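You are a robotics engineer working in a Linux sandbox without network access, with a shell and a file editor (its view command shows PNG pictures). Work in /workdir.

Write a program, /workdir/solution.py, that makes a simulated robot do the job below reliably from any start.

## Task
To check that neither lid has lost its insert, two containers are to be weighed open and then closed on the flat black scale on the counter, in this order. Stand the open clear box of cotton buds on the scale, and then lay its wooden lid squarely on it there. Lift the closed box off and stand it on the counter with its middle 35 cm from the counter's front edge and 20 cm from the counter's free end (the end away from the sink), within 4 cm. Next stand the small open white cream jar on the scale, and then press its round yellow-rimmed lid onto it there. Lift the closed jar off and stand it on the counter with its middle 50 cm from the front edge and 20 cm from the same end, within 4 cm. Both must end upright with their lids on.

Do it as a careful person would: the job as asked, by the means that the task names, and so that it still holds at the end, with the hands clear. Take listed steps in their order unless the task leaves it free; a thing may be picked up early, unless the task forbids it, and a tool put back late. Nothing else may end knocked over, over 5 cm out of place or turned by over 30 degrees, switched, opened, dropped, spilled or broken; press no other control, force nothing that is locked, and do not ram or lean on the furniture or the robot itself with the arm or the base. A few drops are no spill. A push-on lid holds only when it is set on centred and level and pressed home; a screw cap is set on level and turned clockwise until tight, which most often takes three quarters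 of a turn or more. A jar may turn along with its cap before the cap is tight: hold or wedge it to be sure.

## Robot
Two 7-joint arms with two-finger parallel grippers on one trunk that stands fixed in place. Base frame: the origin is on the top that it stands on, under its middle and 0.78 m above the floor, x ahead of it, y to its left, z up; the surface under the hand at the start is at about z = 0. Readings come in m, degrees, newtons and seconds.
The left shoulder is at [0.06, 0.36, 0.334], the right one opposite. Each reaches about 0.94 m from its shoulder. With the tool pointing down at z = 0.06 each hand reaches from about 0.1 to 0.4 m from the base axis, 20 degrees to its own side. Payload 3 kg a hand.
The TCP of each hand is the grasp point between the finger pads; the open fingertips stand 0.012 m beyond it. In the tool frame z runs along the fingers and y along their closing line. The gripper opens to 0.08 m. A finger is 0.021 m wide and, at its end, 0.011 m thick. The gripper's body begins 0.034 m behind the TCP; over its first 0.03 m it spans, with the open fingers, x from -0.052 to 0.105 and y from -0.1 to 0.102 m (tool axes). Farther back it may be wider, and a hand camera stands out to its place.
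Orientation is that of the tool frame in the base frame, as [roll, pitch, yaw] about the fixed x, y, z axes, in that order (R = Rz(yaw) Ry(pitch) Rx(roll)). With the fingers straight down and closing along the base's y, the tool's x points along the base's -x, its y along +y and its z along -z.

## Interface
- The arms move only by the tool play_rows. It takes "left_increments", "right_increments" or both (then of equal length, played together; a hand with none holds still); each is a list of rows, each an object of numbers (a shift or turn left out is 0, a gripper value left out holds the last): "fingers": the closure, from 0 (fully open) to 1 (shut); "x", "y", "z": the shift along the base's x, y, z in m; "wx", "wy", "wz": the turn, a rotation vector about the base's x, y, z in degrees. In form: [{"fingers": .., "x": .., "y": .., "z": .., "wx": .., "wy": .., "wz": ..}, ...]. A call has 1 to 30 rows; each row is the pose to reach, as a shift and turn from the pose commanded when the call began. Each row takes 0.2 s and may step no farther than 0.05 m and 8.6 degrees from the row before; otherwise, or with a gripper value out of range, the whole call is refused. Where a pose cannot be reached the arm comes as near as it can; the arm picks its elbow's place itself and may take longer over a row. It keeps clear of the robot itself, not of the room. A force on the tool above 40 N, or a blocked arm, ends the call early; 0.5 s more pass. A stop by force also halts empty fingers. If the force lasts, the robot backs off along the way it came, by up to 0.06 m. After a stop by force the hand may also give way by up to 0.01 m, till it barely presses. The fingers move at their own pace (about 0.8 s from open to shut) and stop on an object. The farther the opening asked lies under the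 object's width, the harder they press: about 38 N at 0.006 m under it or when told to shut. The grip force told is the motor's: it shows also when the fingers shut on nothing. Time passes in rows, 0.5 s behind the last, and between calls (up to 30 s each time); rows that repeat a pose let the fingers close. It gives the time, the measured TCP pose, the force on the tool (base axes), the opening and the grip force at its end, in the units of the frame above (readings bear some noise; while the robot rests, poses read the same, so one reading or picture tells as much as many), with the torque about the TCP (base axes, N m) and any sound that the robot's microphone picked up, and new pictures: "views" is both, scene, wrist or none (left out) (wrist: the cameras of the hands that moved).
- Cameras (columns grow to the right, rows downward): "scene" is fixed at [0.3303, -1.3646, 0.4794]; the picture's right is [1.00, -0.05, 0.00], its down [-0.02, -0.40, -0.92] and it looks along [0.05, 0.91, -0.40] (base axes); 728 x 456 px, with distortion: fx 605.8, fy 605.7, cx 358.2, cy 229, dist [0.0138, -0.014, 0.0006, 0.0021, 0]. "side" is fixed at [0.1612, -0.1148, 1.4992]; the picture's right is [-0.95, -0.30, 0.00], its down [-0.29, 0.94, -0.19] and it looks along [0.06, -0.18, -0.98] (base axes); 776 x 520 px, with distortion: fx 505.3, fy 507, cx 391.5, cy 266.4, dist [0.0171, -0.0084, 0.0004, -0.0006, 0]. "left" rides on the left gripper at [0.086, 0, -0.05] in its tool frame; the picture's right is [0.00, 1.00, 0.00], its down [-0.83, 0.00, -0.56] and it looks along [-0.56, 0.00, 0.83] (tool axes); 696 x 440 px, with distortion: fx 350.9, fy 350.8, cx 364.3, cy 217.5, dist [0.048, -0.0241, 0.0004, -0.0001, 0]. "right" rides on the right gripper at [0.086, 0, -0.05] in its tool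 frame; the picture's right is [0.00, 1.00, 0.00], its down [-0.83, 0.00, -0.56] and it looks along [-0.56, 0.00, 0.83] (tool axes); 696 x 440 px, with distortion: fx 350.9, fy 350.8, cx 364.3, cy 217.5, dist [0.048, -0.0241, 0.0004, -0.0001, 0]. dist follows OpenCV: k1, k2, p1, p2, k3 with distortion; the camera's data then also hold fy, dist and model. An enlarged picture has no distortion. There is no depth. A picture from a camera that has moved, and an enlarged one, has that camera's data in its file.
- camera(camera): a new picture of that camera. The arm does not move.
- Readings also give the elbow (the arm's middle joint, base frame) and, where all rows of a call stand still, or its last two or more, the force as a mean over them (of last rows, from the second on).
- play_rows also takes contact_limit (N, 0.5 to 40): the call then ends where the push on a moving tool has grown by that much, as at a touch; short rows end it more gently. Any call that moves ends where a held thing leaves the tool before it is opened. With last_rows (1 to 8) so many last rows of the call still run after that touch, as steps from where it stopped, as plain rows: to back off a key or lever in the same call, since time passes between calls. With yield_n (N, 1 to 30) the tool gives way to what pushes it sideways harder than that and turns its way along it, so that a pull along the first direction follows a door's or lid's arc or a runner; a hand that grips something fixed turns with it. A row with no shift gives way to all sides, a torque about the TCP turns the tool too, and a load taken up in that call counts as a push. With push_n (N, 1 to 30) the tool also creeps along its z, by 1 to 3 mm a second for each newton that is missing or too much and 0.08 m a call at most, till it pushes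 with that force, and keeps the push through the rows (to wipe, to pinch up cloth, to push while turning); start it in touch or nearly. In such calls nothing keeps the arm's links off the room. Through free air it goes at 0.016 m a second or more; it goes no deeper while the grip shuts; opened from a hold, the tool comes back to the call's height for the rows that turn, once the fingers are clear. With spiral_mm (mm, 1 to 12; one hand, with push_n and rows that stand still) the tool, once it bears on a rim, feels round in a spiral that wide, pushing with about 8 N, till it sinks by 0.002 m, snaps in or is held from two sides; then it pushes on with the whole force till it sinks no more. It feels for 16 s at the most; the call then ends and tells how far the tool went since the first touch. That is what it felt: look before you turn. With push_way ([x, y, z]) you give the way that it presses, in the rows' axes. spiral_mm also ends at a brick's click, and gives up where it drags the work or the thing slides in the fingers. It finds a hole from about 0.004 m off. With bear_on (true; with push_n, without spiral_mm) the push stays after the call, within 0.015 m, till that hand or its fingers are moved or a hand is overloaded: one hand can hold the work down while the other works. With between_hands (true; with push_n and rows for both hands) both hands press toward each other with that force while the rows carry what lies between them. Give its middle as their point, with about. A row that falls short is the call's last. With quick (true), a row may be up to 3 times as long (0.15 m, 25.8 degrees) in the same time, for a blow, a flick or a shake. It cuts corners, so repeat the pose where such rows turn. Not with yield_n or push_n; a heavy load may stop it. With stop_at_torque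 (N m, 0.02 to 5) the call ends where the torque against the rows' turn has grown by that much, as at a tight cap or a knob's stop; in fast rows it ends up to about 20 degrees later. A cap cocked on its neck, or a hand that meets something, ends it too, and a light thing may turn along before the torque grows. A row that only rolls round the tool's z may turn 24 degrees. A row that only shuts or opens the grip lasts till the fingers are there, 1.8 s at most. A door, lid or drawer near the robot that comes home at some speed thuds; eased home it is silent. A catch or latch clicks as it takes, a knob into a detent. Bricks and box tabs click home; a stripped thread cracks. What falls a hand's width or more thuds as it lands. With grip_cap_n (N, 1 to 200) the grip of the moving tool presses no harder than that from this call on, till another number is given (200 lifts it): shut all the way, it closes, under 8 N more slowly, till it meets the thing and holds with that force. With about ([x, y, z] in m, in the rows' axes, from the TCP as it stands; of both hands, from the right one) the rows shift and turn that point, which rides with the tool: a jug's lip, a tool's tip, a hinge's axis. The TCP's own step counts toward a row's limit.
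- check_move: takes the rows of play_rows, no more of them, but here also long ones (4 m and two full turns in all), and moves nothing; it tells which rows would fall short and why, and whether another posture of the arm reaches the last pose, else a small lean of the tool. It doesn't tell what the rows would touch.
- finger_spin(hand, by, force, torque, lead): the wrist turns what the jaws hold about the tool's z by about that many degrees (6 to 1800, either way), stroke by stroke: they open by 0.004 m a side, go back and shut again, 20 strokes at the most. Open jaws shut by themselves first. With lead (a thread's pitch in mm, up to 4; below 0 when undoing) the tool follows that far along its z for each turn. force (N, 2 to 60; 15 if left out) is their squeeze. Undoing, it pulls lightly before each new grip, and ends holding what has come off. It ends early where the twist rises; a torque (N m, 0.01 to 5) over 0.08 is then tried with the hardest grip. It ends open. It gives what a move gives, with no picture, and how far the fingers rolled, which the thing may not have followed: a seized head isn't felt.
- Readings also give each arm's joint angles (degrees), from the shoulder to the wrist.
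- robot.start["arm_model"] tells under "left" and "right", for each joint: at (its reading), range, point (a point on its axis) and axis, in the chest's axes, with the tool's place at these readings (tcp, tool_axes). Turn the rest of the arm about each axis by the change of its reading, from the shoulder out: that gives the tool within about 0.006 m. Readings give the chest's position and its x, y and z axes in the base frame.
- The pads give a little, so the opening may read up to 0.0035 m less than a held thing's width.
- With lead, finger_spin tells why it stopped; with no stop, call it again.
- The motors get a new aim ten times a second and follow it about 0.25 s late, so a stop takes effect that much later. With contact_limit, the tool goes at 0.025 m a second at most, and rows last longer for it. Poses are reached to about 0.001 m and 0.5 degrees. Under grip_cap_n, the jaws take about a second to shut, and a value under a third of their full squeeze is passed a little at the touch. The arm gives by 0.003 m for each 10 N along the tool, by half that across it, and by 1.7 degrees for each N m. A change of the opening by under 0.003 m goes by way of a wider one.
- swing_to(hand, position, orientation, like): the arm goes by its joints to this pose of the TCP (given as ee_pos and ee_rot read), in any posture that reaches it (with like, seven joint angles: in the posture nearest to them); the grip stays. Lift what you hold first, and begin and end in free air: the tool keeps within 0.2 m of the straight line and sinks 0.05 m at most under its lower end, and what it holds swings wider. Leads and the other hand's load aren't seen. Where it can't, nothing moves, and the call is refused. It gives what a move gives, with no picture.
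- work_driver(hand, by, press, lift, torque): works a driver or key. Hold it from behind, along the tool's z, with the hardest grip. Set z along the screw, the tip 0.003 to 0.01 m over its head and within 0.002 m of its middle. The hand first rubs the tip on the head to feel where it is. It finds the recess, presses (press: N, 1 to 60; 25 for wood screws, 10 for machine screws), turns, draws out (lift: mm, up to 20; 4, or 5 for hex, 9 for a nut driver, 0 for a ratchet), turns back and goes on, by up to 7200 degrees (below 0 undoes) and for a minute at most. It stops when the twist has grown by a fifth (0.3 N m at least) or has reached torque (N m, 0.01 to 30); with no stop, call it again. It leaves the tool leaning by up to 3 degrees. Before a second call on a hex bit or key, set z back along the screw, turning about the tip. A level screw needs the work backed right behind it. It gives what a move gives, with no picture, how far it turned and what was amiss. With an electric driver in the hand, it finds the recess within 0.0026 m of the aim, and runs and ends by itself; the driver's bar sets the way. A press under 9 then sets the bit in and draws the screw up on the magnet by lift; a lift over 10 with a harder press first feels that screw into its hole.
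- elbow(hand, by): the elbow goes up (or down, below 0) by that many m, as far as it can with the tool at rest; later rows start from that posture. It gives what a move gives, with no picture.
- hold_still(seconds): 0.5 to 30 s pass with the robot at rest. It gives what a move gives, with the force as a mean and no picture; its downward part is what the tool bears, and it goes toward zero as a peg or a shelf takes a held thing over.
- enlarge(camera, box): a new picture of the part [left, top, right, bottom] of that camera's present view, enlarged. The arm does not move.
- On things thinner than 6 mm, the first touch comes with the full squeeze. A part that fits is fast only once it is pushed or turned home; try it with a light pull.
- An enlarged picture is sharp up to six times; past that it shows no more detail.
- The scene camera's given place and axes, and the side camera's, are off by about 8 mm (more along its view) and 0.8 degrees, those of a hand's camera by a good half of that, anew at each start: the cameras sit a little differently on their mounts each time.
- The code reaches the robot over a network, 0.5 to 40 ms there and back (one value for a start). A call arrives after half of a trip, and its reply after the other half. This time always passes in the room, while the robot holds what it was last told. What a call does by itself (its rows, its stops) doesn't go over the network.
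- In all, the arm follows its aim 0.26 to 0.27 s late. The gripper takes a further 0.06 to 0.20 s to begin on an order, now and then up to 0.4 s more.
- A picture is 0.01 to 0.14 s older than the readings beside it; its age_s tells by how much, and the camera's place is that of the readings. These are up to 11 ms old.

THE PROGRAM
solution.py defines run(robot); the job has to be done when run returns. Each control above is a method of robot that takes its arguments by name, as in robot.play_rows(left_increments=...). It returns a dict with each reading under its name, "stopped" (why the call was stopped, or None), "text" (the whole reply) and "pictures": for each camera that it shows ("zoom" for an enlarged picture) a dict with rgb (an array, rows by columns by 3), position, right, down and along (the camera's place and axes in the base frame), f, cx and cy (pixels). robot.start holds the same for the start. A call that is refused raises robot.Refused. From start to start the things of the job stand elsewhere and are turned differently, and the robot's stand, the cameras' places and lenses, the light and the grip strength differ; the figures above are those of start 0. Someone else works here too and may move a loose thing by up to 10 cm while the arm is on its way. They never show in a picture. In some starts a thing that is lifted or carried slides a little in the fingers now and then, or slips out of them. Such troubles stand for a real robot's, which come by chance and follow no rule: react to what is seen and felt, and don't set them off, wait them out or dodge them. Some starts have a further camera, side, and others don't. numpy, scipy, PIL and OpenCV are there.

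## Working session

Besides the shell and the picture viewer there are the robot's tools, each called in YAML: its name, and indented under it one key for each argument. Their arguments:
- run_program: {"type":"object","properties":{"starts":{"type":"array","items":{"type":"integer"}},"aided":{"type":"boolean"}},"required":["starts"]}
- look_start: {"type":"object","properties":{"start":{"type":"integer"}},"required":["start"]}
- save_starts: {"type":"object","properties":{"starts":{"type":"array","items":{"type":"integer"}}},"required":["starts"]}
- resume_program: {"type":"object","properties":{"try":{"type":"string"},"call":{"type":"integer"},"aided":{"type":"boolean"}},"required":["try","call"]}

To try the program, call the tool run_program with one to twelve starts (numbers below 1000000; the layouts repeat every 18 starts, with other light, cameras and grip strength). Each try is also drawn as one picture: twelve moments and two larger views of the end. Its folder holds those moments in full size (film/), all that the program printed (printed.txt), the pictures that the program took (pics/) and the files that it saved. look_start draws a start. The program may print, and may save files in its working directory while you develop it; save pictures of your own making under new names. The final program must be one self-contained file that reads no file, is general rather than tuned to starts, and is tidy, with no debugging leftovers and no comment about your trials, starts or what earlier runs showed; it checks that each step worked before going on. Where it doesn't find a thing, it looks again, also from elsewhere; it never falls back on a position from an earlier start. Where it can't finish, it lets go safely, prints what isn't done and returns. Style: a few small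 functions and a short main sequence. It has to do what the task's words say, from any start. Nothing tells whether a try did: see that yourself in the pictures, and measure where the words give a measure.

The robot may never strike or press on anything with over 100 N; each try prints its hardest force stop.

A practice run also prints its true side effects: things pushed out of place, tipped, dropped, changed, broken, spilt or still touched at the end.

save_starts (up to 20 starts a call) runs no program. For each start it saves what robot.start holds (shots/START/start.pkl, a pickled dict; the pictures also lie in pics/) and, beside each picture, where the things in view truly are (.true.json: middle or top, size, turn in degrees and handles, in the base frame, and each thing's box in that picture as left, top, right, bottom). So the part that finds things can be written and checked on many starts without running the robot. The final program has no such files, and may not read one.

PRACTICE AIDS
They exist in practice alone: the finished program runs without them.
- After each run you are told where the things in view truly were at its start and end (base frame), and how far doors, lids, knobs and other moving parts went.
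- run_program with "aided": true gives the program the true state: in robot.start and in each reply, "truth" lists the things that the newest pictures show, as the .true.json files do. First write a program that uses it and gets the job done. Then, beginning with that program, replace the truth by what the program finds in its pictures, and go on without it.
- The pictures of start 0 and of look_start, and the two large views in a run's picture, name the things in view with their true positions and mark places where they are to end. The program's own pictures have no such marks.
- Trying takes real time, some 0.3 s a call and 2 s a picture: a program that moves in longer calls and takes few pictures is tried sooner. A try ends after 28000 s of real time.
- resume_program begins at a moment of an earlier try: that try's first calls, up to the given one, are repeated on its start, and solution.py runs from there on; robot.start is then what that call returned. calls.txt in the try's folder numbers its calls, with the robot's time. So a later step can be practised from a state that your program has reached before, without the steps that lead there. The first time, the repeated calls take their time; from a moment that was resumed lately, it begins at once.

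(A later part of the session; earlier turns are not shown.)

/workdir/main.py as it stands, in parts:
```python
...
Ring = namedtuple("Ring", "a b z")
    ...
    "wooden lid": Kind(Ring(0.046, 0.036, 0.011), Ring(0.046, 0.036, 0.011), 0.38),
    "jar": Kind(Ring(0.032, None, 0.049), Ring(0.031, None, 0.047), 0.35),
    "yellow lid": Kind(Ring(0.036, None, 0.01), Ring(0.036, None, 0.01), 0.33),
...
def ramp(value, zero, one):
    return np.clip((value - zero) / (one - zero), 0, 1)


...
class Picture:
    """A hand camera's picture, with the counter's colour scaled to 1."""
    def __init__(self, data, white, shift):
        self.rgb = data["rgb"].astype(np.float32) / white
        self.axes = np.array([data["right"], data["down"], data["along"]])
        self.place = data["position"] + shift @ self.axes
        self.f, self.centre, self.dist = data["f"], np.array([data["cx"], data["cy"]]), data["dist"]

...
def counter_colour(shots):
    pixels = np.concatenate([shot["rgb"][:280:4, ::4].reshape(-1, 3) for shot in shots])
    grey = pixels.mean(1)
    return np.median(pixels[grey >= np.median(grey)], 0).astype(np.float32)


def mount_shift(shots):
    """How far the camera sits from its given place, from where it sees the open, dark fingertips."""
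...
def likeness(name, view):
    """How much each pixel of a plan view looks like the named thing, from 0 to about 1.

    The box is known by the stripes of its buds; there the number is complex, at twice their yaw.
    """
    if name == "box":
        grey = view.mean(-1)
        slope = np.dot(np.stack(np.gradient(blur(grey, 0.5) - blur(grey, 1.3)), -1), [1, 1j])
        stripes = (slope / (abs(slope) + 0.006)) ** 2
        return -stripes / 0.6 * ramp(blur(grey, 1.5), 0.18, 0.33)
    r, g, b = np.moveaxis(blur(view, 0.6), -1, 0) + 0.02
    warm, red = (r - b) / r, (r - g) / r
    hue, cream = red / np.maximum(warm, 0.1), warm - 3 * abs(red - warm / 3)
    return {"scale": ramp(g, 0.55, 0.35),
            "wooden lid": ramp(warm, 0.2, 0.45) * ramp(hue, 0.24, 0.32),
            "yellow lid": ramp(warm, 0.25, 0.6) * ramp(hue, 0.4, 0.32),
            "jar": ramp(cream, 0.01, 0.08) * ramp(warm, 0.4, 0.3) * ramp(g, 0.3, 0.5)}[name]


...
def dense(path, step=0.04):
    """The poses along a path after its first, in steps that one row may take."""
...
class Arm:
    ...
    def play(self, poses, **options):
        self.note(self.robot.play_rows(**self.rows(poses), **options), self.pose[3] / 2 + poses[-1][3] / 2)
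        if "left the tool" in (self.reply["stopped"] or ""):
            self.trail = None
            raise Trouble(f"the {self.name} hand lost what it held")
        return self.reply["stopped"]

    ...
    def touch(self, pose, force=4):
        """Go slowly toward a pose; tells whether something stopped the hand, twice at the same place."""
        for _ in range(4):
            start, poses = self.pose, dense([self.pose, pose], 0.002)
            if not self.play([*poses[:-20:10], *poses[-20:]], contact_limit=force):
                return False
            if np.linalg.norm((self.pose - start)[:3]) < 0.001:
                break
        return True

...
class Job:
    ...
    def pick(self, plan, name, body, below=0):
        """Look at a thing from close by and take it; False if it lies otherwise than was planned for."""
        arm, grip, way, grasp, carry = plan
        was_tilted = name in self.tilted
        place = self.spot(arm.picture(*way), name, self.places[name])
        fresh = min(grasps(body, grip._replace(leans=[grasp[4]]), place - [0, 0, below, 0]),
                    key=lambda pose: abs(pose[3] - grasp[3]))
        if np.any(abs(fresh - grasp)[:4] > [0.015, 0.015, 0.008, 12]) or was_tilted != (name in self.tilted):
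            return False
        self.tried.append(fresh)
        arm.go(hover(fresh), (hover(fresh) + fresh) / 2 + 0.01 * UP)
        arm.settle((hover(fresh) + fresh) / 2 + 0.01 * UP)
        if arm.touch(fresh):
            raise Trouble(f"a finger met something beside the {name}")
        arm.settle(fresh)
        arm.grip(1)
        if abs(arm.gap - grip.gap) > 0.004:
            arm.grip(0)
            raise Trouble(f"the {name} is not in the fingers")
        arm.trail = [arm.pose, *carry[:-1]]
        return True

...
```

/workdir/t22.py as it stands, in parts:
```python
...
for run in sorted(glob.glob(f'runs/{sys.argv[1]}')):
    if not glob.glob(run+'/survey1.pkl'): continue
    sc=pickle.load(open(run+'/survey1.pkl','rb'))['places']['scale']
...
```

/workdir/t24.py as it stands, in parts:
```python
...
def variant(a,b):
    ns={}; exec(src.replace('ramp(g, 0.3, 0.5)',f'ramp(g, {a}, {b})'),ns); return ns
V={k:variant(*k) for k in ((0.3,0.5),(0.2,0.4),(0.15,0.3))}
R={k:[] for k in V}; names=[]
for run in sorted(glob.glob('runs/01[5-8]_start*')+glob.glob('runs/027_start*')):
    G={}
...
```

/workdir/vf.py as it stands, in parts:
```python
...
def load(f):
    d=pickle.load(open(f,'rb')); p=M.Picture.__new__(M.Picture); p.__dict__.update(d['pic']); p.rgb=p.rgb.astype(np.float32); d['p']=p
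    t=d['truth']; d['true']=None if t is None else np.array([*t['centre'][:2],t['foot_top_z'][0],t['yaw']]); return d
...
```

```bash
cd /workdir && cat runs/027_start129/pics/009_right.json | cut -c1-600; cat > t25.py <<'EOF'
# first survey: jar score and best false score for two brightness ramps
import glob,sys,numpy as np,pickle,warnings,json,cv2
warnings.simplefilter('ignore')
import main as M
src=open('main.py').read()
def variant(a,b):
    ns={}; exec(src.replace('ramp(g, 0.3, 0.5)',f'ramp(g, {a}, {b})'),ns); return ns
V={k:variant(*k) for k in ((0.3,0.5),(0.2,0.4))}
def shot(f):
    j=json.load(open(f[:-4]+'.json')); j=j.get('camera',j)
    d={k:np.array(j[k]) if isinstance(j[k],list) else j[k] for k in j}; d['rgb']=cv2.imread(f)[...,::-1]; return d
for run in sorted(glob.glob('runs/01[78]_start*')+glob.glob('runs/027_start*')):
    S=pickle.load(open(run+'/survey1.pkl','rb')); P=[]
    fs=sorted(glob.glob(run+'/pics/*_left.png')+glob.glob(run+'/pics/*_right.png'))[4:]
    sh={'left':[],'right':[]}
    for f in fs:
        d=shot(f)
        if d['position'][2]<0.38: break
        sh[f.split('_')[-1][:-4]].append(d)
    for L in sh.values():
        if L: w,s=M.counter_colour(L),M.mount_shift(L); P+=[M.Picture(d,w,s) for d in L]
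    sc=S['places']['scale']; ref=S['places']['jar']; A=(S['corner'][0],0.705,sc[1]-0.5,sc[1]+0.7); out=[]
    for k,ns in V.items():
        s,pl=ns['match']('jar',P,A,0.012)
        false=max(ns['match']('jar',P,a,0.012)[0] for a in ((ref[0]+.08,*A[1:]),(*A[:2],A[2],ref[1]-.08),(*A[:2],ref[1]+.08,A[3])))
        out.append(f'{s:.2f} {np.hypot(*(pl-ref)[:2])*1e3:3.0f} false {false:.2f}')
    print(run[5:],len(P),' | '.join(out),flush=True)
EOF
python t25.py
```

```text
{"position": [0.2874, -0.3793, 0.5702], "right": [0.0015, 1.0, -0.0008], "down": [1.0, -0.0015, -0.003], "along": [-0.003, -0.0008, -1.0], "f": 350.9, "cx": 364.3, "cy": 217.5, "fy": 350.8, "dist": [0.048, -0.0241, 0.0004, -0.0001, 0], "model": "radial", "age_s": 0.038}
017_start100 18 0.62   4 false 0.24 | 0.64   4 false 0.23
017_start101 20 0.65   8 false 0.29 | 0.68   8 false 0.29
017_start102 18 0.74   6 false 0.09 | 0.76   6 false 0.09
017_start103 18 0.66  10 false 0.16 | 0.68  10 false 0.16
017_start106 18 0.61   4 false 0.23 | 0.63   4 false 0.23
017_start107 20 0.61   6 false 0.40 | 0.64   6 false 0.41
017_start91 18 0.39   8 false 0.18 | 0.40   8 false 0.18
017_start92 20 0.73   6 false 0.07 | 0.75   6 false 0.07
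017_start93 12 0.58   7 false 0.29 | 0.63   7 false 0.30
017_start96 14 0.60   8 false 0.21 | 0.63   8 false 0.21
017_start97 18 0.71   4 false 0.08 | 0.74   4 false 0.08
017_start99 18 0.57   7 false 0.26 | 0.61   7 false 0.26
018_start108 14 0.71   6 false 0.20 | 0.73   6 false 0.20
018_start110 20 0.74   6 false 0.06 | 0.77   6 false 0.06
018_start111 12 0.76   8 false 0.16 | 0.81   8 false 0.16
018_start112 20 0.76   4 false 0.08 | 0.77   4 false 0.08
018_start113 20 0.67   4 false 0.18 | 0.70   4 false 0.17
018_start114 14 0.72  10 false 0.15 | 0.75  10 false 0.15
018_start116 20 0.57   7 false 0.19 | 0.60   7 false 0.19
018_start117 20 0.69   4 false 0.26 | 0.73   4 false 0.26
018_start118 20 0.70   4 false 0.15 | 0.72   4 false 0.15
018_start122 20 0.52   9 false 0.11 | 0.52   9 false 0.11
018_start123 20 0.68   2 false 0.17 | 0.70   2 false 0.17
018_start124 20 0.64   7 false 0.17 | 0.66   6 false 0.17
027_start125 18 0.54   8 false 0.13 | 0.56   6 false 0.13
027_start126 14 0.72   7 false 0.18 | 0.74   7 false 0.18
027_start127 20 0.66   8 false 0.19 | 0.67   8 false 0.19
027_start128 20 0.70   3 false 0.15 | 0.72   3 false 0.15
027_start129 12 0.72   7 false 0.11 | 0.75   7 false 0.11
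027_start130 20 0.74   4 false 0.12 | 0.76   4 false 0.12
027_start131 20 0.77   2 false 0.16 | 0.79   2 false 0.16
027_start132 14 0.61  10 false 0.10 | 0.64  10 false 0.10
027_start133 18 0.69   2 false 0.22 | 0.70   2 false 0.22
027_start134 18 0.47   7 false 0.13 | 0.50   7 false 0.13
027_start135 20 0.65   6 false 0.12 | 0.69   6 false 0.12
027_start136 20 0.74   4 false 0.07 | 0.76   4 false 0.10
```

```bash
cd /workdir && python - <<'EOF'
s=open('main.py').read()
s=s.replace("ramp(g, 0.3, 0.5)}[name]","ramp(g, 0.2, 0.4)}[name]")
s=s.replace("Ring(0.031, None, 0.047), 0.35)","Ring(0.031, None, 0.047), 0.3)")
s=s.replace('''        was_tilted = name in self.tilted
        place =''','''        was_tilted = name in self.tilted
        self.tried.append(grasp)
        place =''')
s=s.replace('''            return False
        self.tried.append(fresh)
''','''            self.tried.pop()
            return False
''')
open('main.py','w').write(s)
EOF
cp main.py main_v6.py
(cat main.py; cat <<'EOF'
def run(robot):
    arm = Arm(robot, "right"); print(arm.pose)
    slide = np.array([0.0207, -0.0773, 0, 0, 0])
    arm.play(dense([arm.pose, arm.pose + slide], 0.006), push_n=4, push_way=[0, 0, -1], views="both")
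    print(arm.reply["text"][:1200])
    print([(t['name'], t['centre'], t['tilt']) for t in arm.reply['truth'] if 'box lid' in t['name']])
EOF
) > solution.py; sed -n 222,227p runs/027_start134/calls.txt
```

```text
222 549.4 s play_rows
223 550.4 s play_rows
224 552.4 s play_rows
225 556.0 s play_rows
226 557.3 s play_rows
227 559.1 s play_rows
```

resume_program:
  try: "027_start134"
  call: 224
  aided: true

```text
start 134: the program ran to its end; ended at 554 s after 1 calls; force stops 0; side effects: cotton bud lid is still touched; picture: runs/028_start134/film.png
truly, at the start (base frame, m): cotton bud box middle [0.475, 0.11, 0.02], turned 0.0 degrees; bathroom scale pan top [0.27, -0.072, 0.024], turned 0.0 degrees; cotton bud box lid middle [0.617, -0.025, 0.006], turned 47.0 degrees; bathroom counter top [0.32, 0.285, 0.0], turned 0.0 degrees; body butter jar middle [0.074, 0.224, 0.025], turned 120.0 degrees; conditioner bottle flip lid middle [0.61, -0.26, 0.2], turned to -0.0 degrees (shut 0.0, open 150.0); lid middle [0.61, 0.21, 0.202], turned -90.0 degrees; conditioner bottle middle [0.61, -0.26, 0.097], turned -90.0 degrees; mouthwash bottle middle [0.61, 0.21, 0.107], turned -90.0 degrees; succulent middle [0.635, -0.46, 0.053], turned -90.0 degrees; tumbler middle [0.5, 0.3, 0.046], turned -90.0 degrees; soap pump middle [0.414, 0.42, 0.165], slid to -0.0 (shut 0.0, open 0.016); cotton bud middle [0.475, 0.136, 0.006], turned 0.0 degrees; cotton bud middle [0.473, 0.13, 0.006], turned 0.0 degrees; cotton bud middle [0.477, 0.124, 0.006], turned 0.0 degrees; cotton bud middle [0.475, 0.119, 0.006], turned 0.0 degrees
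truly, at the end (base frame, m): cotton bud box middle [0.273, -0.098, 0.044], turned -30.0 degrees; bathroom scale pan top [0.27, -0.072, 0.024], turned 0.0 degrees; cotton bud box lid middle [0.402, -0.308, 0.011], turned -16.0 degrees; bathroom counter top [0.32, 0.285, 0.0], turned 0.0 degrees; body butter jar middle [0.074, 0.224, 0.025], turned 120.0 degrees; lid middle [0.51, -0.16, 0.005], turned 0.0 degrees; conditioner bottle middle [0.61, -0.26, 0.097], turned -90.0 degrees; succulent middle [0.635, -0.46, 0.053], turned -90.0 degrees; conditioner bottle flip lid middle [0.61, -0.26, 0.2], turned to -0.0 degrees (shut 0.0, open 150.0); cotton bud middle [0.26, -0.121, 0.03], turned -30.0 degrees; cotton bud middle [0.264, -0.117, 0.03], turned -30.0 degrees; cotton bud middle [0.264, -0.11, 0.03], turned -30.0 degrees; cotton bud middle [0.269, -0.106, 0.03], turned -31.0 degrees; cotton bud middle [0.273, -0.101, 0.03], turned -31.0 degrees; cotton bud middle [0.273, -0.095, 0.03], turned -30.0 degrees; cotton bud middle [0.278, -0.091, 0.03], turned -30.0 degrees
truly, parts that move: conditioner bottle flip lid turns from 0 (shut) to 150 (open) degrees: -0 at the start, -0 to -0 on the way, -0 at the end; soap pump slides from 0 (shut) to 16 (open) mm: -0 at the start, -0 to -0 on the way, -0 at the end; tilting mirror glass turns from 0 (shut) to 40 (open) degrees: 0 at the start, 0 to 0 on the way, 0 at the end
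[ 4.08900000e-01 -2.84800000e-01  3.43000000e-02  1.04899476e+02
 -3.00000457e-01]
t: 553.8
left_ee_pos: [0.3303, 0.3766, 0.4805]
left_ee_rot: [-180.0, -33.9, -179.7]
left_contact_force: [-0.1, 0.2, 0.8]
left_ft_torque: [-0.02, 0.0, 0.01]
left_finger_gap: 0.08
left_finger_force: 0.1
left_joint angles: [-23.4, -29.6, 16.1, 123.0, 1.8, 119.1, -11.0]
left_elbow: [-0.0118, 0.302, 0.6475]
right_ee_pos: [0.4303, -0.3616, 0.0224]
right_ee_rot: [-179.7, 0.1, -75.0]
right_contact_force: [0.4, 0.4, 3.3]
right_ft_torque: [0.01, 0.01, -0.03]
right_finger_gap: 0.0
right_finger_force: 22.6
right_joint angles: [6.8, 18.5, -2.8, 158.0, 18.0, 3.4, -118.9]
right_elbow: [0.2388, -0.3426, 0.606]
right joints allow a turn about the tool's z of: [280.0, -150.0]
chest position: [0.0002, -0.0, 0.3341]
chest axes: [[1.0, 0.0, 0.0], [0.0, 1.0, 0.0], [0.0, 0.0, 1.0]]
[('cotton bud box lid', [0.402, -0.308, 0.011], 7)]
```

```bash
cd /workdir && cp main.py solution.py && python -m pyflakes solution.py 2>&1 | head; awk 'length>115' solution.py; grep -n "print(\|open(\|pickle" solution.py
```

```text
python3.13: No module named pyflakes
943:                print("Both containers were weighed open and closed, and stand shut at their places.")
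946:            print(f"Looking again: {trouble}.")
949:    print("Not done:", ", ".join(pair.container for pair in PAIRS if not job.done(pair)) or "the last check")
```

run_program:
  starts: [137,138,139,140,141,142,143,144,145,146,147,148]

```text
start 137: the program ran to its end; ended at 702 s after 505 calls; force stops 0; side effects: none; picture: runs/029_start137/film.png
truly, at the start (base frame, m): cotton bud box middle [0.468, 0.125, 0.02], turned 24.0 degrees; bathroom scale pan top [0.27, -0.072, 0.024], turned 0.0 degrees; cotton bud box lid middle [0.491, -0.031, 0.006], turned -152.0 degrees; bathroom counter top [0.32, 0.285, 0.0], turned 0.0 degrees; body butter jar middle [0.024, 0.136, 0.025], turned -99.0 degrees; lid middle [0.61, 0.21, 0.202], turned -90.0 degrees; conditioner bottle flip lid middle [0.61, -0.26, 0.2], turned to -0.0 degrees (shut 0.0, open 150.0); mouthwash bottle middle [0.61, 0.21, 0.107], turned -90.0 degrees; conditioner bottle middle [0.61, -0.26, 0.097], turned -90.0 degrees; lid middle [0.51, -0.16, 0.005], turned 0.0 degrees; toothpaste tube middle [0.63, 0.35, 0.083], turned -90.0 degrees; cotton bud middle [0.478, 0.107, 0.006], turned 24.0 degrees; cotton bud middle [0.478, 0.101, 0.006], turned 24.0 degrees; cotton bud middle [0.472, 0.117, 0.006], turned 23.0 degrees; cotton bud middle [0.471, 0.123, 0.006], turned 23.0 degrees; cotton bud middle [0.472, 0.111, 0.006], turned 24.0 degrees
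truly, at the end (base frame, m): cotton bud box middle [0.285, -0.348, 0.02], turned -30.0 degrees; bathroom scale pan top [0.27, -0.072, 0.024], turned 0.0 degrees; cotton bud box lid middle [0.284, -0.348, 0.042], turned 150.0 degrees; bathroom counter top [0.32, 0.285, 0.0], turned 0.0 degrees; body butter jar middle [0.435, -0.349, 0.025], turned -99.0 degrees; soap pump middle [0.414, 0.42, 0.165], slid to -0.0 (shut 0.0, open 0.016); soap pump collar middle [0.43, 0.42, 0.076], turned 0.0 degrees; conditioner bottle flip lid middle [0.61, -0.26, 0.2], turned to -0.0 degrees (shut 0.0, open 150.0); tilting mirror glass middle [0.6, 0.53, 0.19], turned to 0.0 degrees (shut 0.0, open 40.0); lid middle [0.61, 0.21, 0.202], turned -90.0 degrees; soap dispenser middle [0.43, 0.42, 0.068], turned 0.0 degrees; lid middle [0.435, -0.349, 0.048], turned 2.0 degrees
truly, parts that move: conditioner bottle flip lid turns from 0 (shut) to 150 (open) degrees: -0 at the start, -0 to -0 on the way, -0 at the end; soap pump slides from 0 (shut) to 16 (open) mm: -0 at the start, -0 to -0 on the way, -0 at the end; tilting mirror glass turns from 0 (shut) to 40 (open) degrees: 0 at the start, 0 to 0 on the way, 0 at the end; right upper drawer slides from 0 (shut) to 410 (open) mm: 0 at the start, 0 to 0 on the way, 0 at the end
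Looking again: the yellow lid does not go on.
Looking again: the yellow lid does not go on.
Both containers were weighed open and closed, and stand shut at their places.

start 138: the program ran to its end; ended at 357 s after 228 calls; force stops 0; side effects: none; picture: runs/029_start138/film.png
truly, at the start (base frame, m): cotton bud box middle [0.458, 0.214, 0.02], turned 2.0 degrees; bathroom scale pan top [0.27, 0.028, 0.024], turned 0.0 degrees; cotton bud box lid middle [0.557, 0.047, 0.006], turned 151.0 degrees; bathroom counter top [0.32, 0.385, 0.0], turned 0.0 degrees; body butter jar middle [0.04, 0.215, 0.025], turned -102.0 degrees; lid middle [0.61, 0.31, 0.202], turned -90.0 degrees; conditioner bottle flip lid middle [0.61, -0.16, 0.2], turned to -0.0 degrees (shut 0.0, open 150.0); mouthwash bottle middle [0.61, 0.31, 0.107], turned -90.0 degrees; conditioner bottle middle [0.61, -0.16, 0.097], turned -90.0 degrees; tumbler middle [0.5, 0.4, 0.046], turned -90.0 degrees; cotton bud middle [0.457, 0.24, 0.006], turned 2.0 degrees; cotton bud middle [0.459, 0.229, 0.006], turned 3.0 degrees; toothpaste tube middle [0.63, 0.45, 0.083], turned -90.0 degrees; cotton bud middle [0.455, 0.234, 0.006], turned 2.0 degrees; cotton bud middle [0.458, 0.223, 0.006], turned 3.0 degrees; cotton bud middle [0.456, 0.217, 0.006], turned 3.0 degrees
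truly, at the end (base frame, m): cotton bud box middle [0.286, -0.254, 0.02], turned -31.0 degrees; bathroom scale pan top [0.27, 0.028, 0.024], turned 0.0 degrees; cotton bud box lid middle [0.284, -0.254, 0.042], turned 149.0 degrees; bathroom counter top [0.32, 0.385, 0.0], turned 0.0 degrees; body butter jar middle [0.435, -0.254, 0.025], turned -102.0 degrees; soap pump middle [0.414, 0.52, 0.165], slid to -0.0 (shut 0.0, open 0.016); lid middle [0.61, 0.31, 0.202], turned -90.0 degrees; soap pump collar middle [0.43, 0.52, 0.076], turned 0.0 degrees
truly, parts that move: conditioner bottle flip lid turns from 0 (shut) to 150 (open) degrees: -0 at the start, -0 to -0 on the way, -0 at the end; soap pump slides from 0 (shut) to 16 (open) mm: -0 at the start, -0 to -0 on the way, -0 at the end; tilting mirror glass turns from 0 (shut) to 40 (open) degrees: 0 at the start, 0 to 0 on the way, 0 at the end
Both containers were weighed open and closed, and stand shut at their places.

start 139: the program ran to its end; ended at 381 s after 466 calls; force stops 0; side effects: none; picture: runs/029_start139/film.png
truly, at the start (base frame, m): cotton bud box middle [0.494, 0.19, 0.02], turned -153.0 degrees; bathroom scale pan top [0.27, 0.028, 0.024], turned 0.0 degrees; cotton bud box lid middle [0.489, 0.067, 0.006], turned 14.0 degrees; bathroom counter top [0.32, 0.385, 0.0], turned 0.0 degrees; body butter jar middle [-0.014, 0.14, 0.025], turned -138.0 degrees; lid middle [0.61, 0.31, 0.202], turned -90.0 degrees; conditioner bottle flip lid middle [0.61, -0.16, 0.2], turned to -0.0 degrees (shut 0.0, open 150.0); mouthwash bottle middle [0.61, 0.31, 0.107], turned -90.0 degrees; conditioner bottle middle [0.61, -0.16, 0.097], turned -90.0 degrees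; succulent middle [0.635, -0.36, 0.053], turned -90.0 degrees; toothpaste tube middle [0.63, 0.45, 0.083], turned -90.0 degrees; cotton bud middle [0.489, 0.204, 0.006], turned -153.0 degrees; cotton bud middle [0.497, 0.188, 0.006], turned -153.0 degrees; cotton bud middle [0.49, 0.198, 0.006], turned -154.0 degrees; cotton bud middle [0.482, 0.213, 0.006], turned -153.0 degrees; cotton bud middle [0.498, 0.182, 0.006], turned -153.0 degrees
truly, at the end (base frame, m): cotton bud box middle [0.286, -0.25, 0.02], turned 149.0 degrees; bathroom scale pan top [0.27, 0.028, 0.024], turned 0.0 degrees; cotton bud box lid middle [0.285, -0.249, 0.042], turned -31.0 degrees; bathroom counter top [0.32, 0.385, 0.0], turned 0.0 degrees; body butter jar middle [0.435, -0.251, 0.025], turned -138.0 degrees; soap pump middle [0.414, 0.52, 0.165], slid to -0.0 (shut 0.0, open 0.016); lid middle [0.61, 0.31, 0.202], turned -90.0 degrees; soap pump collar middle [0.43, 0.52, 0.076], turned 0.0 degrees
truly, parts that move: conditioner bottle flip lid turns from 0 (shut) to 150 (open) degrees: -0 at the start, -0 to -0 on the way, -0 at the end; soap pump slides from 0 (shut) to 16 (open) mm: -0 at the start, -0 to -0 on the way, -0 at the end; tilting mirror glass turns from 0 (shut) to 40 (open) degrees: 0 at the start, 0 to 0 on the way, 0 at the end; right upper drawer slides from 0 (shut) to 410 (open) mm: 0 at the start, 0 to 0 on the way, 0 at the end; right lower drawer slides from 0 (shut) to 410 (open) mm: 0 at the start, 0 to 0 on the way, 0 at the end
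Both containers were weighed open and closed, and stand shut at their places.

start 140: the program ran to its end; ended at 355 s after 224 calls; force stops 0; side effects: none; picture: runs/029_start140/film.png
truly, at the start (base frame, m): cotton bud box middle [0.483, 0.092, 0.02], turned -11.0 degrees; bathroom scale pan top [0.27, -0.072, 0.024], turned 0.0 degrees; cotton bud box lid middle [0.605, -0.043, 0.006], turned 28.0 degrees; bathroom counter top [0.32, 0.285, 0.0], turned 0.0 degrees; body butter jar middle [0.0, 0.219, 0.025], turned -26.0 degrees; lid middle [0.61, 0.21, 0.202], turned -90.0 degrees; conditioner bottle flip lid middle [0.61, -0.26, 0.2], turned to -0.0 degrees (shut 0.0, open 150.0); mouthwash bottle middle [0.61, 0.21, 0.107], turned -90.0 degrees; conditioner bottle middle [0.61, -0.26, 0.097], turned -90.0 degrees; toothpaste tube middle [0.63, 0.35, 0.083], turned -90.0 degrees; succulent middle [0.635, -0.46, 0.053], turned -90.0 degrees; tumbler middle [0.5, 0.3, 0.046], turned -90.0 degrees; cotton bud middle [0.488, 0.118, 0.006], turned -11.0 degrees; cotton bud middle [0.485, 0.112, 0.006], turned -11.0 degrees; cotton bud middle [0.487, 0.106, 0.006], turned -11.0 degrees; cotton bud middle [0.485, 0.101, 0.006], turned -10.0 degrees
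truly, at the end (base frame, m): cotton bud box middle [0.286, -0.349, 0.02], turned -30.0 degrees; bathroom scale pan top [0.27, -0.072, 0.024], turned 0.0 degrees; cotton bud box lid middle [0.286, -0.349, 0.042], turned -30.0 degrees; bathroom counter top [0.32, 0.285, 0.0], turned 0.0 degrees; body butter jar middle [0.438, -0.35, 0.025], turned -26.0 degrees; soap pump middle [0.414, 0.42, 0.165], slid to -0.0 (shut 0.0, open 0.016); soap pump collar middle [0.43, 0.42, 0.076], turned 0.0 degrees; conditioner bottle flip lid middle [0.61, -0.26, 0.2], turned to -0.0 degrees (shut 0.0, open 150.0); tilting mirror glass middle [0.6, 0.53, 0.19], turned to 0.0 degrees (shut 0.0, open 40.0); lid middle [0.61, 0.21, 0.202], turned -90.0 degrees; soap dispenser middle [0.43, 0.42, 0.068], turned 0.0 degrees; lid middle [0.438, -0.35, 0.048], turned 3.0 degrees
truly, parts that move: conditioner bottle flip lid turns from 0 (shut) to 150 (open) degrees: -0 at the start, -0 to -0 on the way, -0 at the end; soap pump slides from 0 (shut) to 16 (open) mm: -0 at the start, -0 to -0 on the way, -0 at the end; tilting mirror glass turns from 0 (shut) to 40 (open) degrees: 0 at the start, 0 to 0 on the way, 0 at the end
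Both containers were weighed open and closed, and stand shut at their places.

start 141: the program ran to its end; ended at 457 s after 232 calls; force stops 0; side effects: none; picture: runs/029_start141/film.png
truly, at the start (base frame, m): cotton bud box middle [0.475, 0.21, 0.02], turned 0.0 degrees; bathroom scale pan top [0.27, 0.028, 0.024], turned 0.0 degrees; cotton bud box lid middle [0.5, 0.054, 0.006], turned -39.0 degrees; bathroom counter top [0.32, 0.385, 0.0], turned 0.0 degrees; body butter jar middle [0.213, 0.217, 0.025], turned 116.0 degrees; conditioner bottle flip lid middle [0.61, -0.16, 0.2], turned to -0.0 degrees (shut 0.0, open 150.0); lid middle [0.61, 0.31, 0.202], turned -90.0 degrees; conditioner bottle middle [0.61, -0.16, 0.097], turned -90.0 degrees; mouthwash bottle middle [0.61, 0.31, 0.107], turned -90.0 degrees; succulent middle [0.635, -0.36, 0.053], turned -90.0 degrees; soap pump middle [0.414, 0.52, 0.165], slid to -0.0 (shut 0.0, open 0.016); lid middle [0.51, -0.06, 0.005], turned 0.0 degrees; toothpaste tube middle [0.63, 0.45, 0.083], turned -90.0 degrees; tumbler middle [0.5, 0.4, 0.046], turned -90.0 degrees; soap pump collar middle [0.43, 0.52, 0.076], turned 0.0 degrees; tilting mirror glass middle [0.6, 0.63, 0.19], turned to 0.0 degrees (shut 0.0, open 40.0)
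truly, at the end (base frame, m): cotton bud box middle [0.282, -0.251, 0.02], turned -14.0 degrees; bathroom scale pan top [0.27, 0.028, 0.024], turned 0.0 degrees; cotton bud box lid middle [0.283, -0.251, 0.042], turned -15.0 degrees; bathroom counter top [0.32, 0.385, 0.0], turned 0.0 degrees; body butter jar middle [0.434, -0.252, 0.025], turned 116.0 degrees; soap pump middle [0.414, 0.52, 0.165], slid to -0.0 (shut 0.0, open 0.016); lid middle [0.61, 0.31, 0.202], turned -90.0 degrees; soap pump collar middle [0.43, 0.52, 0.076], turned 0.0 degrees
truly, parts that move: conditioner bottle flip lid turns from 0 (shut) to 150 (open) degrees: -0 at the start, -0 to -0 on the way, -0 at the end; soap pump slides from 0 (shut) to 16 (open) mm: -0 at the start, -0 to -0 on the way, -0 at the end; tilting mirror glass turns from 0 (shut) to 40 (open) degrees: 0 at the start, 0 to 0 on the way, 0 at the end
Looking again: the wooden lid is not in the fingers.
Both containers were weighed open and closed, and stand shut at their places.

start 142: the program ran to its end; ended at 467 s after 234 calls; force stops 0; side effects: none; picture: runs/029_start142/film.png
truly, at the start (base frame, m): cotton bud box middle [0.489, 0.22, 0.02], turned -110.0 degrees; bathroom scale pan top [0.27, 0.028, 0.024], turned 0.0 degrees; cotton bud box lid middle [0.643, 0.035, 0.006], turned -65.0 degrees; bathroom counter top [0.32, 0.385, 0.0], turned 0.0 degrees; body butter jar middle [0.167, 0.222, 0.025], turned -130.0 degrees; lid middle [0.61, 0.31, 0.202], turned -90.0 degrees; conditioner bottle flip lid middle [0.61, -0.16, 0.2], turned to -0.0 degrees (shut 0.0, open 150.0); mouthwash bottle middle [0.61, 0.31, 0.107], turned -90.0 degrees; conditioner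 bottle middle [0.61, -0.16, 0.097], turned -90.0 degrees; tumbler middle [0.5, 0.4, 0.046], turned -90.0 degrees; toothpaste tube middle [0.63, 0.45, 0.083], turned -90.0 degrees; soap pump middle [0.414, 0.52, 0.165], slid to -0.0 (shut 0.0, open 0.016); soap pump collar middle [0.43, 0.52, 0.076], turned 0.0 degrees; cotton bud middle [0.509, 0.215, 0.006], turned -110.0 degrees; cotton bud middle [0.514, 0.211, 0.006], turned -110.0 degrees; cotton bud middle [0.492, 0.221, 0.006], turned -110.0 degrees
truly, at the end (base frame, m): cotton bud box middle [0.29, -0.25, 0.02], turned -31.0 degrees; bathroom scale pan top [0.27, 0.028, 0.024], turned 0.0 degrees; cotton bud box lid middle [0.289, -0.252, 0.042], turned -31.0 degrees; bathroom counter top [0.32, 0.385, 0.0], turned 0.0 degrees; body butter jar middle [0.437, -0.252, 0.025], turned -131.0 degrees; soap pump middle [0.414, 0.52, 0.165], slid to -0.0 (shut 0.0, open 0.016); soap pump collar middle [0.43, 0.52, 0.076], turned 0.0 degrees; lid middle [0.61, 0.31, 0.202], turned -90.0 degrees
truly, parts that move: conditioner bottle flip lid turns from 0 (shut) to 150 (open) degrees: -0 at the start, -0 to -0 on the way, -0 at the end; soap pump slides from 0 (shut) to 16 (open) mm: -0 at the start, -0 to -0 on the way, -0 at the end; tilting mirror glass turns from 0 (shut) to 40 (open) degrees: 0 at the start, 0 to 0 on the way, 0 at the end
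Looking again: the wooden lid was not under the fingers.
Both containers were weighed open and closed, and stand shut at their places.

start 143: the program ran to its end; ended at 926 s after 1445 calls; force stops 0; side effects: none; picture: runs/029_start143/film.png
truly, at the start (base frame, m): cotton bud box middle [0.475, 0.11, 0.02], turned 0.0 degrees; bathroom scale pan top [0.27, -0.072, 0.024], turned 0.0 degrees; cotton bud box lid middle [0.609, -0.008, 0.006], turned -148.0 degrees; bathroom counter top [0.32, 0.285, 0.0], turned 0.0 degrees; body butter jar middle [0.018, 0.173, 0.025], turned -144.0 degrees; lid middle [0.61, 0.21, 0.202], turned -90.0 degrees; conditioner bottle flip lid middle [0.61, -0.26, 0.2], turned to -0.0 degrees (shut 0.0, open 150.0); mouthwash bottle middle [0.61, 0.21, 0.107], turned -90.0 degrees; conditioner bottle middle [0.61, -0.26, 0.097], turned -90.0 degrees; toothpaste tube middle [0.63, 0.35, 0.083], turned -90.0 degrees; tumbler middle [0.5, 0.3, 0.046], turned -90.0 degrees; cotton bud middle [0.475, 0.136, 0.006], turned 0.0 degrees; cotton bud middle [0.473, 0.13, 0.006], turned 0.0 degrees; cotton bud middle [0.477, 0.124, 0.006], turned 0.0 degrees; cotton bud middle [0.475, 0.119, 0.006], turned 0.0 degrees; soap pump middle [0.414, 0.42, 0.165], slid to -0.0 (shut 0.0, open 0.016)
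truly, at the end (base frame, m): cotton bud box middle [0.286, -0.348, 0.02], turned -30.0 degrees; bathroom scale pan top [0.27, -0.072, 0.024], turned 0.0 degrees; cotton bud box lid middle [0.287, -0.349, 0.042], turned 150.0 degrees; bathroom counter top [0.32, 0.285, 0.0], turned 0.0 degrees; body butter jar middle [0.018, 0.173, 0.025], turned -144.0 degrees; soap pump middle [0.414, 0.42, 0.165], slid to -0.0 (shut 0.0, open 0.016); soap pump collar middle [0.43, 0.42, 0.076], turned 0.0 degrees; conditioner bottle flip lid middle [0.61, -0.26, 0.2], turned to -0.0 degrees (shut 0.0, open 150.0); tilting mirror glass middle [0.6, 0.53, 0.19], turned to 0.0 degrees (shut 0.0, open 40.0); lid middle [0.61, 0.21, 0.202], turned -90.0 degrees; soap dispenser middle [0.43, 0.42, 0.068], turned 0.0 degrees
truly, parts that move: conditioner bottle flip lid turns from 0 (shut) to 150 (open) degrees: -0 at the start, -0 to -0 on the way, -0 at the end; soap pump slides from 0 (shut) to 16 (open) mm: -0 at the start, -0 to -0 on the way, -0 at the end; tilting mirror glass turns from 0 (shut) to 40 (open) degrees: 0 at the start, 0 to 0 on the way, 0 at the end
Looking again: the right hand did not arrive: out of reach.
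Looking again: the right hand did not arrive: out of reach.
Looking again: the left hand did not arrive: out of reach.
Looking again: the right hand did not arrive: stopped in row 1 (right hand): the arm was blocked (arm near the robot's body); the commanded pose is now the measured one.
Looking again: the right hand did not arrive: out of reach.
Looking again: the left hand did not arrive: out of reach.
Looking again: the right hand did not arrive: out of reach.
Looking again: the left hand did not arrive: out of reach.
Looking again: the left hand did not arrive: out of reach.
Not done: jar

start 144: the program ran to its end; ended at 438 s after 222 calls; force stops 0; side effects: none; picture: runs/029_start144/film.png
truly, at the start (base frame, m): cotton bud box middle [0.472, -0.376, 0.02], turned -174.0 degrees; bathroom scale pan top [0.27, -0.572, 0.024], turned 0.0 degrees; cotton bud box lid middle [0.625, -0.608, 0.006], turned -57.0 degrees; bathroom counter top [0.32, -0.215, 0.0], turned 0.0 degrees; body butter jar middle [0.138, -0.136, 0.025], turned 95.0 degrees; tilting mirror glass middle [0.6, 0.03, 0.19], turned to 0.0 degrees (shut 0.0, open 40.0); soap pump middle [0.414, -0.08, 0.165], slid to -0.0 (shut 0.0, open 0.016); soap pump collar middle [0.43, -0.08, 0.076], turned 0.0 degrees; lid middle [0.61, -0.29, 0.202], turned -90.0 degrees; cotton bud middle [0.474, -0.402, 0.006], turned -175.0 degrees; cotton bud middle [0.472, -0.391, 0.006], turned -174.0 degrees; cotton bud middle [0.476, -0.396, 0.006], turned -175.0 degrees; cotton bud middle [0.473, -0.385, 0.006], turned -174.0 degrees; cotton bud middle [0.474, -0.379, 0.006], turned -174.0 degrees; cotton bud middle [0.47, -0.373, 0.006], turned -175.0 degrees; cotton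 bud middle [0.471, -0.367, 0.006], turned -175.0 degrees
truly, at the end (base frame, m): cotton bud box middle [0.289, -0.845, 0.02], turned -136.0 degrees; bathroom scale pan top [0.27, -0.572, 0.024], turned 0.0 degrees; cotton bud box lid middle [0.288, -0.843, 0.042], turned -136.0 degrees; bathroom counter top [0.32, -0.215, 0.0], turned 0.0 degrees; body butter jar middle [0.439, -0.845, 0.025], turned 91.0 degrees; mirror light switch middle [0.56, 0.609, 0.427], turned to 7.0 degrees (shut -7.0, open 7.0); fan switch middle [0.61, 0.609, 0.427], turned to -7.0 degrees (shut -7.0, open 7.0); worn brush head middle [0.6, 0.37, 0.202], turned 0.0 degrees; lid middle [0.61, -0.29, 0.202], turned -90.0 degrees; hair dryer plug middle [0.51, 0.608, 0.17], turned 0.0 degrees; soap pump middle [0.414, -0.08, 0.165], slid to -0.0 (shut 0.0, open 0.016)
truly, parts that move: tilting mirror glass turns from 0 (shut) to 40 (open) degrees: 0 at the start, 0 to 0 on the way, 0 at the end; soap pump slides from 0 (shut) to 16 (open) mm: -0 at the start, -0 to -0 on the way, -0 at the end; mirror light switch turns from -7 (shut) to 7 (open) degrees: 7 at the start, 7 to 7 on the way, 7 at the end; fan switch turns from -7 (shut) to 7 (open) degrees: -7 at the start, -7 to -7 on the way, -7 at the end; conditioner bottle flip lid turns from 0 (shut) to 150 (open) degrees: -0 at the start, -0 to -0 on the way, -0 at the end; toothbrush button slides from 0 (shut) to 2 (open) mm: -0 at the start, -0 to -0 on the way, -0 at the end; left upper drawer slides from 0 (shut) to 410 (open) mm: 0 at the start, 0 to 0 on the way, 0 at the end; right upper drawer slides from 0 (shut) to 410 (open) mm: 0 at the start, 0 to 0 on the way, 0 at the end
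Looking again: the right hand lost what it held.
Both containers were weighed open and closed, and stand shut at their places.

start 145: the program ran to its end; ended at 367 s after 223 calls; force stops 0; side effects: none; picture: runs/029_start145/film.png
truly, at the start (base frame, m): cotton bud box middle [0.426, 0.226, 0.02], turned -157.0 degrees; bathroom scale pan top [0.27, 0.028, 0.024], turned 0.0 degrees; cotton bud box lid middle [0.5, 0.092, 0.006], turned -108.0 degrees; body butter jar middle [0.017, 0.18, 0.025], turned -167.0 degrees; lid middle [0.61, 0.31, 0.202], turned -90.0 degrees; conditioner bottle flip lid middle [0.61, -0.16, 0.2], turned to -0.0 degrees (shut 0.0, open 150.0); mouthwash bottle middle [0.61, 0.31, 0.107], turned -90.0 degrees; conditioner bottle middle [0.61, -0.16, 0.097], turned -90.0 degrees; toothpaste tube middle [0.63, 0.45, 0.083], turned -90.0 degrees; tumbler middle [0.5, 0.4, 0.046], turned -90.0 degrees; cotton bud middle [0.436, 0.208, 0.006], turned -157.0 degrees; cotton bud middle [0.436, 0.202, 0.006], turned -157.0 degrees; cotton bud middle [0.429, 0.224, 0.006], turned -157.0 degrees; cotton bud middle [0.429, 0.218, 0.006], turned -156.0 degrees; cotton bud middle [0.43, 0.212, 0.006], turned -157.0 degrees; cotton bud middle [0.422, 0.24, 0.006], turned -157.0 degrees
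truly, at the end (base frame, m): cotton bud box middle [0.287, -0.252, 0.02], turned 150.0 degrees; bathroom scale pan top [0.27, 0.028, 0.024], turned 0.0 degrees; cotton bud box lid middle [0.286, -0.252, 0.042], turned -30.0 degrees; bathroom counter top [0.32, 0.385, 0.0], turned 0.0 degrees; body butter jar middle [0.436, -0.25, 0.025], turned 104.0 degrees; soap pump middle [0.414, 0.52, 0.165], slid to -0.0 (shut 0.0, open 0.016); lid middle [0.61, 0.31, 0.202], turned -90.0 degrees; soap pump collar middle [0.43, 0.52, 0.076], turned 0.0 degrees
truly, parts that move: conditioner bottle flip lid turns from 0 (shut) to 150 (open) degrees: -0 at the start, -0 to -0 on the way, -0 at the end; soap pump slides from 0 (shut) to 16 (open) mm: -0 at the start, -0 to -0 on the way, -0 at the end; tilting mirror glass turns from 0 (shut) to 40 (open) degrees: 0 at the start, 0 to 0 on the way, 0 at the end; right upper drawer slides from 0 (shut) to 410 (open) mm: 0 at the start, 0 to 0 on the way, 0 at the end; right lower drawer slides from 0 (shut) to 410 (open) mm: 0 at the start, 0 to 0 on the way, 0 at the end
Both containers were weighed open and closed, and stand shut at their places.

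start 146: the program ran to its end; ended at 582 s after 276 calls; force stops 0; side effects: none; picture: runs/029_start146/film.png
truly, at the start (base frame, m): cotton bud box middle [0.475, 0.11, 0.02], turned 0.0 degrees; bathroom scale pan top [0.27, -0.072, 0.024], turned 0.0 degrees; cotton bud box lid middle [0.643, -0.014, 0.006], turned -104.0 degrees; bathroom counter top [0.32, 0.285, 0.0], turned 0.0 degrees; body butter jar middle [0.173, 0.153, 0.025], turned 118.0 degrees; conditioner bottle flip lid middle [0.61, -0.26, 0.2], turned to -0.0 degrees (shut 0.0, open 150.0); conditioner bottle middle [0.61, -0.26, 0.097], turned -90.0 degrees; lid middle [0.61, 0.21, 0.202], turned -90.0 degrees; mouthwash bottle middle [0.61, 0.21, 0.107], turned -90.0 degrees; succulent middle [0.635, -0.46, 0.053], turned -90.0 degrees; cotton bud middle [0.475, 0.119, 0.006], turned 0.0 degrees; cotton bud middle [0.477, 0.124, 0.006], turned 0.0 degrees; cotton bud middle [0.473, 0.113, 0.006], turned 0.0 degrees; cotton bud middle [0.473, 0.13, 0.006], turned 0.0 degrees; cotton bud middle [0.477, 0.107, 0.006], turned 0.0 degrees; cotton bud middle [0.475, 0.136, 0.006], turned 0.0 degrees
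truly, at the end (base frame, m): cotton bud box middle [0.282, -0.35, 0.02], turned -30.0 degrees; bathroom scale pan top [0.27, -0.072, 0.024], turned 0.0 degrees; cotton bud box lid middle [0.284, -0.35, 0.042], turned -30.0 degrees; bathroom counter top [0.32, 0.285, 0.0], turned 0.0 degrees; body butter jar middle [0.431, -0.349, 0.025], turned 118.0 degrees; soap pump middle [0.414, 0.42, 0.165], slid to -0.0 (shut 0.0, open 0.016); soap pump collar middle [0.43, 0.42, 0.076], turned 0.0 degrees; conditioner bottle flip lid middle [0.61, -0.26, 0.2], turned to -0.0 degrees (shut 0.0, open 150.0); tilting mirror glass middle [0.6, 0.53, 0.19], turned to 0.0 degrees (shut 0.0, open 40.0); lid middle [0.61, 0.21, 0.202], turned -90.0 degrees; soap dispenser middle [0.43, 0.42, 0.068], turned 0.0 degrees; lid middle [0.431, -0.349, 0.048], turned 0.0 degrees
truly, parts that move: conditioner bottle flip lid turns from 0 (shut) to 150 (open) degrees: -0 at the start, -0 to -0 on the way, -0 at the end; soap pump slides from 0 (shut) to 16 (open) mm: -0 at the start, -0 to -0 on the way, -0 at the end; tilting mirror glass turns from 0 (shut) to 40 (open) degrees: 0 at the start, 0 to 0 on the way, 0 at the end
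Looking again: the left hand lost what it held.
Both containers were weighed open and closed, and stand shut at their places.

start 147: the program ran to its end; ended at 321 s after 165 calls; force stops 0; side effects: soap dispenser was pushed out of place; picture: runs/029_start147/film.png
truly, at the start (base frame, m): cotton bud box middle [0.475, -0.49, 0.02], turned 0.0 degrees; bathroom scale pan top [0.27, -0.672, 0.024], turned 0.0 degrees; cotton bud box lid middle [0.631, -0.677, 0.006], turned 164.0 degrees; bathroom counter top [0.32, -0.315, 0.0], turned 0.0 degrees; body butter jar middle [0.111, -0.226, 0.025], turned -30.0 degrees; tilting mirror glass middle [0.6, -0.07, 0.19], turned to 0.0 degrees (shut 0.0, open 40.0); stand mirror middle [0.6, -0.07, 0.097], turned 0.0 degrees; lid middle [0.61, -0.39, 0.202], turned -90.0 degrees; soap pump middle [0.414, -0.18, 0.165], slid to -0.0 (shut 0.0, open 0.016); soap pump collar middle [0.43, -0.18, 0.076], turned 0.0 degrees; worn brush head middle [0.6, 0.27, 0.202], turned 0.0 degrees; new brush head middle [0.6, 0.16, 0.04], turned 0.0 degrees; toothpaste tube middle [0.63, -0.25, 0.083], turned -90.0 degrees; cotton bud middle [0.473, -0.504, 0.006], turned 0.0 degrees; cotton bud middle [0.475, -0.516, 0.006], turned 0.0 degrees; cotton bud middle [0.475, -0.499, 0.006], turned 0.0 degrees
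truly, at the end (base frame, m): cotton bud box middle [0.286, -0.955, 0.02], turned 30.0 degrees; bathroom scale pan top [0.27, -0.672, 0.024], turned 0.0 degrees; cotton bud box lid middle [0.287, -0.955, 0.042], turned -150.0 degrees; bathroom counter top [0.32, -0.315, 0.0], turned 0.0 degrees; body butter jar middle [0.435, -0.955, 0.025], turned -74.0 degrees; ceiling light switch middle [0.51, 0.509, 0.427], turned to 7.0 degrees (shut -7.0, open 7.0); mirror light switch middle [0.56, 0.509, 0.427], turned to 7.0 degrees (shut -7.0, open 7.0); fan switch middle [0.61, 0.509, 0.427], turned to -7.0 degrees (shut -7.0, open 7.0); soap pump middle [0.472, -0.237, 0.165], slid to -0.0 (shut 0.0, open 0.016); hair dryer plug middle [0.51, 0.508, 0.17], turned 0.0 degrees; lid middle [0.61, -0.39, 0.202], turned -90.0 degrees; worn brush head middle [0.6, 0.27, 0.202], turned 0.0 degrees; soap pump collar middle [0.47, -0.221, 0.076], turned 97.0 degrees; toothbrush charger plug middle [0.63, 0.508, 0.17], turned 0.0 degrees
truly, parts that move: tilting mirror glass turns from 0 (shut) to 40 (open) degrees: 0 at the start, 0 to 0 on the way, 0 at the end; soap pump slides from 0 (shut) to 16 (open) mm: -0 at the start, -0 to -0 on the way, -0 at the end; hair dryer switch slides from 0 (shut) to 12 (open) mm: -0 at the start, -0 to -0 on the way, -0 at the end; ceiling light switch turns from -7 (shut) to 7 (open) degrees: 7 at the start, 7 to 7 on the way, 7 at the end; mirror light switch turns from -7 (shut) to 7 (open) degrees: 7 at the start, 7 to 7 on the way, 7 at the end; fan switch turns from -7 (shut) to 7 (open) degrees: -7 at the start, -7 to -7 on the way, -7 at the end; conditioner bottle flip lid turns from 0 (shut) to 150 (open) degrees: -0 at the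 start, -0 to -0 on the way, -0 at the end; left upper drawer slides from 0 (shut) to 410 (open) mm: 0 at the start, 0 to 0 on the way, 0 at the end
Both containers were weighed open and closed, and stand shut at their places.

start 148: the program ran to its end; ended at 355 s after 183 calls; force stops 0; side effects: none; picture: runs/029_start148/film.png
truly, at the start (base frame, m): cotton bud box middle [0.409, 0.175, 0.02], turned -100.0 degrees; bathroom scale pan top [0.27, -0.022, 0.024], turned 0.0 degrees; cotton bud box lid middle [0.598, -0.003, 0.006], turned -2.0 degrees; bathroom counter top [0.32, 0.335, 0.0], turned 0.0 degrees; body butter jar middle [0.198, 0.163, 0.025], turned -2.0 degrees; conditioner bottle flip lid middle [0.61, -0.21, 0.2], turned to -0.0 degrees (shut 0.0, open 150.0); lid middle [0.61, 0.26, 0.202], turned -90.0 degrees; conditioner bottle middle [0.61, -0.21, 0.097], turned -90.0 degrees; mouthwash bottle middle [0.61, 0.26, 0.107], turned -90.0 degrees; succulent middle [0.635, -0.41, 0.053], turned -90.0 degrees; lid middle [0.51, -0.11, 0.005], turned 0.0 degrees; cotton bud middle [0.435, 0.17, 0.006], turned -100.0 degrees; tumbler middle [0.5, 0.35, 0.046], turned -90.0 degrees; cotton bud middle [0.429, 0.173, 0.006], turned -101.0 degrees; cotton bud middle [0.423, 0.171, 0.006], turned -100.0 degrees; cotton bud middle [0.418, 0.173, 0.006], turned -100.0 degrees
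truly, at the end (base frame, m): cotton bud box middle [0.277, -0.302, 0.02], turned -15.0 degrees; bathroom scale pan top [0.27, -0.022, 0.024], turned 0.0 degrees; cotton bud box lid middle [0.277, -0.303, 0.042], turned -15.0 degrees; bathroom counter top [0.32, 0.335, 0.0], turned 0.0 degrees; body butter jar middle [0.429, -0.302, 0.025], turned -2.0 degrees; soap pump middle [0.414, 0.47, 0.165], slid to -0.0 (shut 0.0, open 0.016); soap pump collar middle [0.43, 0.47, 0.076], turned 0.0 degrees; lid middle [0.61, 0.26, 0.202], turned -90.0 degrees; conditioner bottle flip lid middle [0.61, -0.21, 0.2], turned to -0.0 degrees (shut 0.0, open 150.0); tilting mirror glass middle [0.6, 0.58, 0.19], turned to 0.0 degrees (shut 0.0, open 40.0); soap dispenser middle [0.43, 0.47, 0.068], turned 0.0 degrees; lid middle [0.429, -0.302, 0.048], turned -1.0 degrees
truly, parts that move: conditioner bottle flip lid turns from 0 (shut) to 150 (open) degrees: -0 at the start, -0 to -0 on the way, -0 at the end; soap pump slides from 0 (shut) to 16 (open) mm: -0 at the start, -0 to -0 on the way, -0 at the end; tilting mirror glass turns from 0 (shut) to 40 (open) degrees: 0 at the start, 0 to 0 on the way, 0 at the end; right upper drawer slides from 0 (shut) to 410 (open) mm: 0 at the start, 0 to 0 on the way, 0 at the end
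Both containers were weighed open and closed, and stand shut at their places.
```

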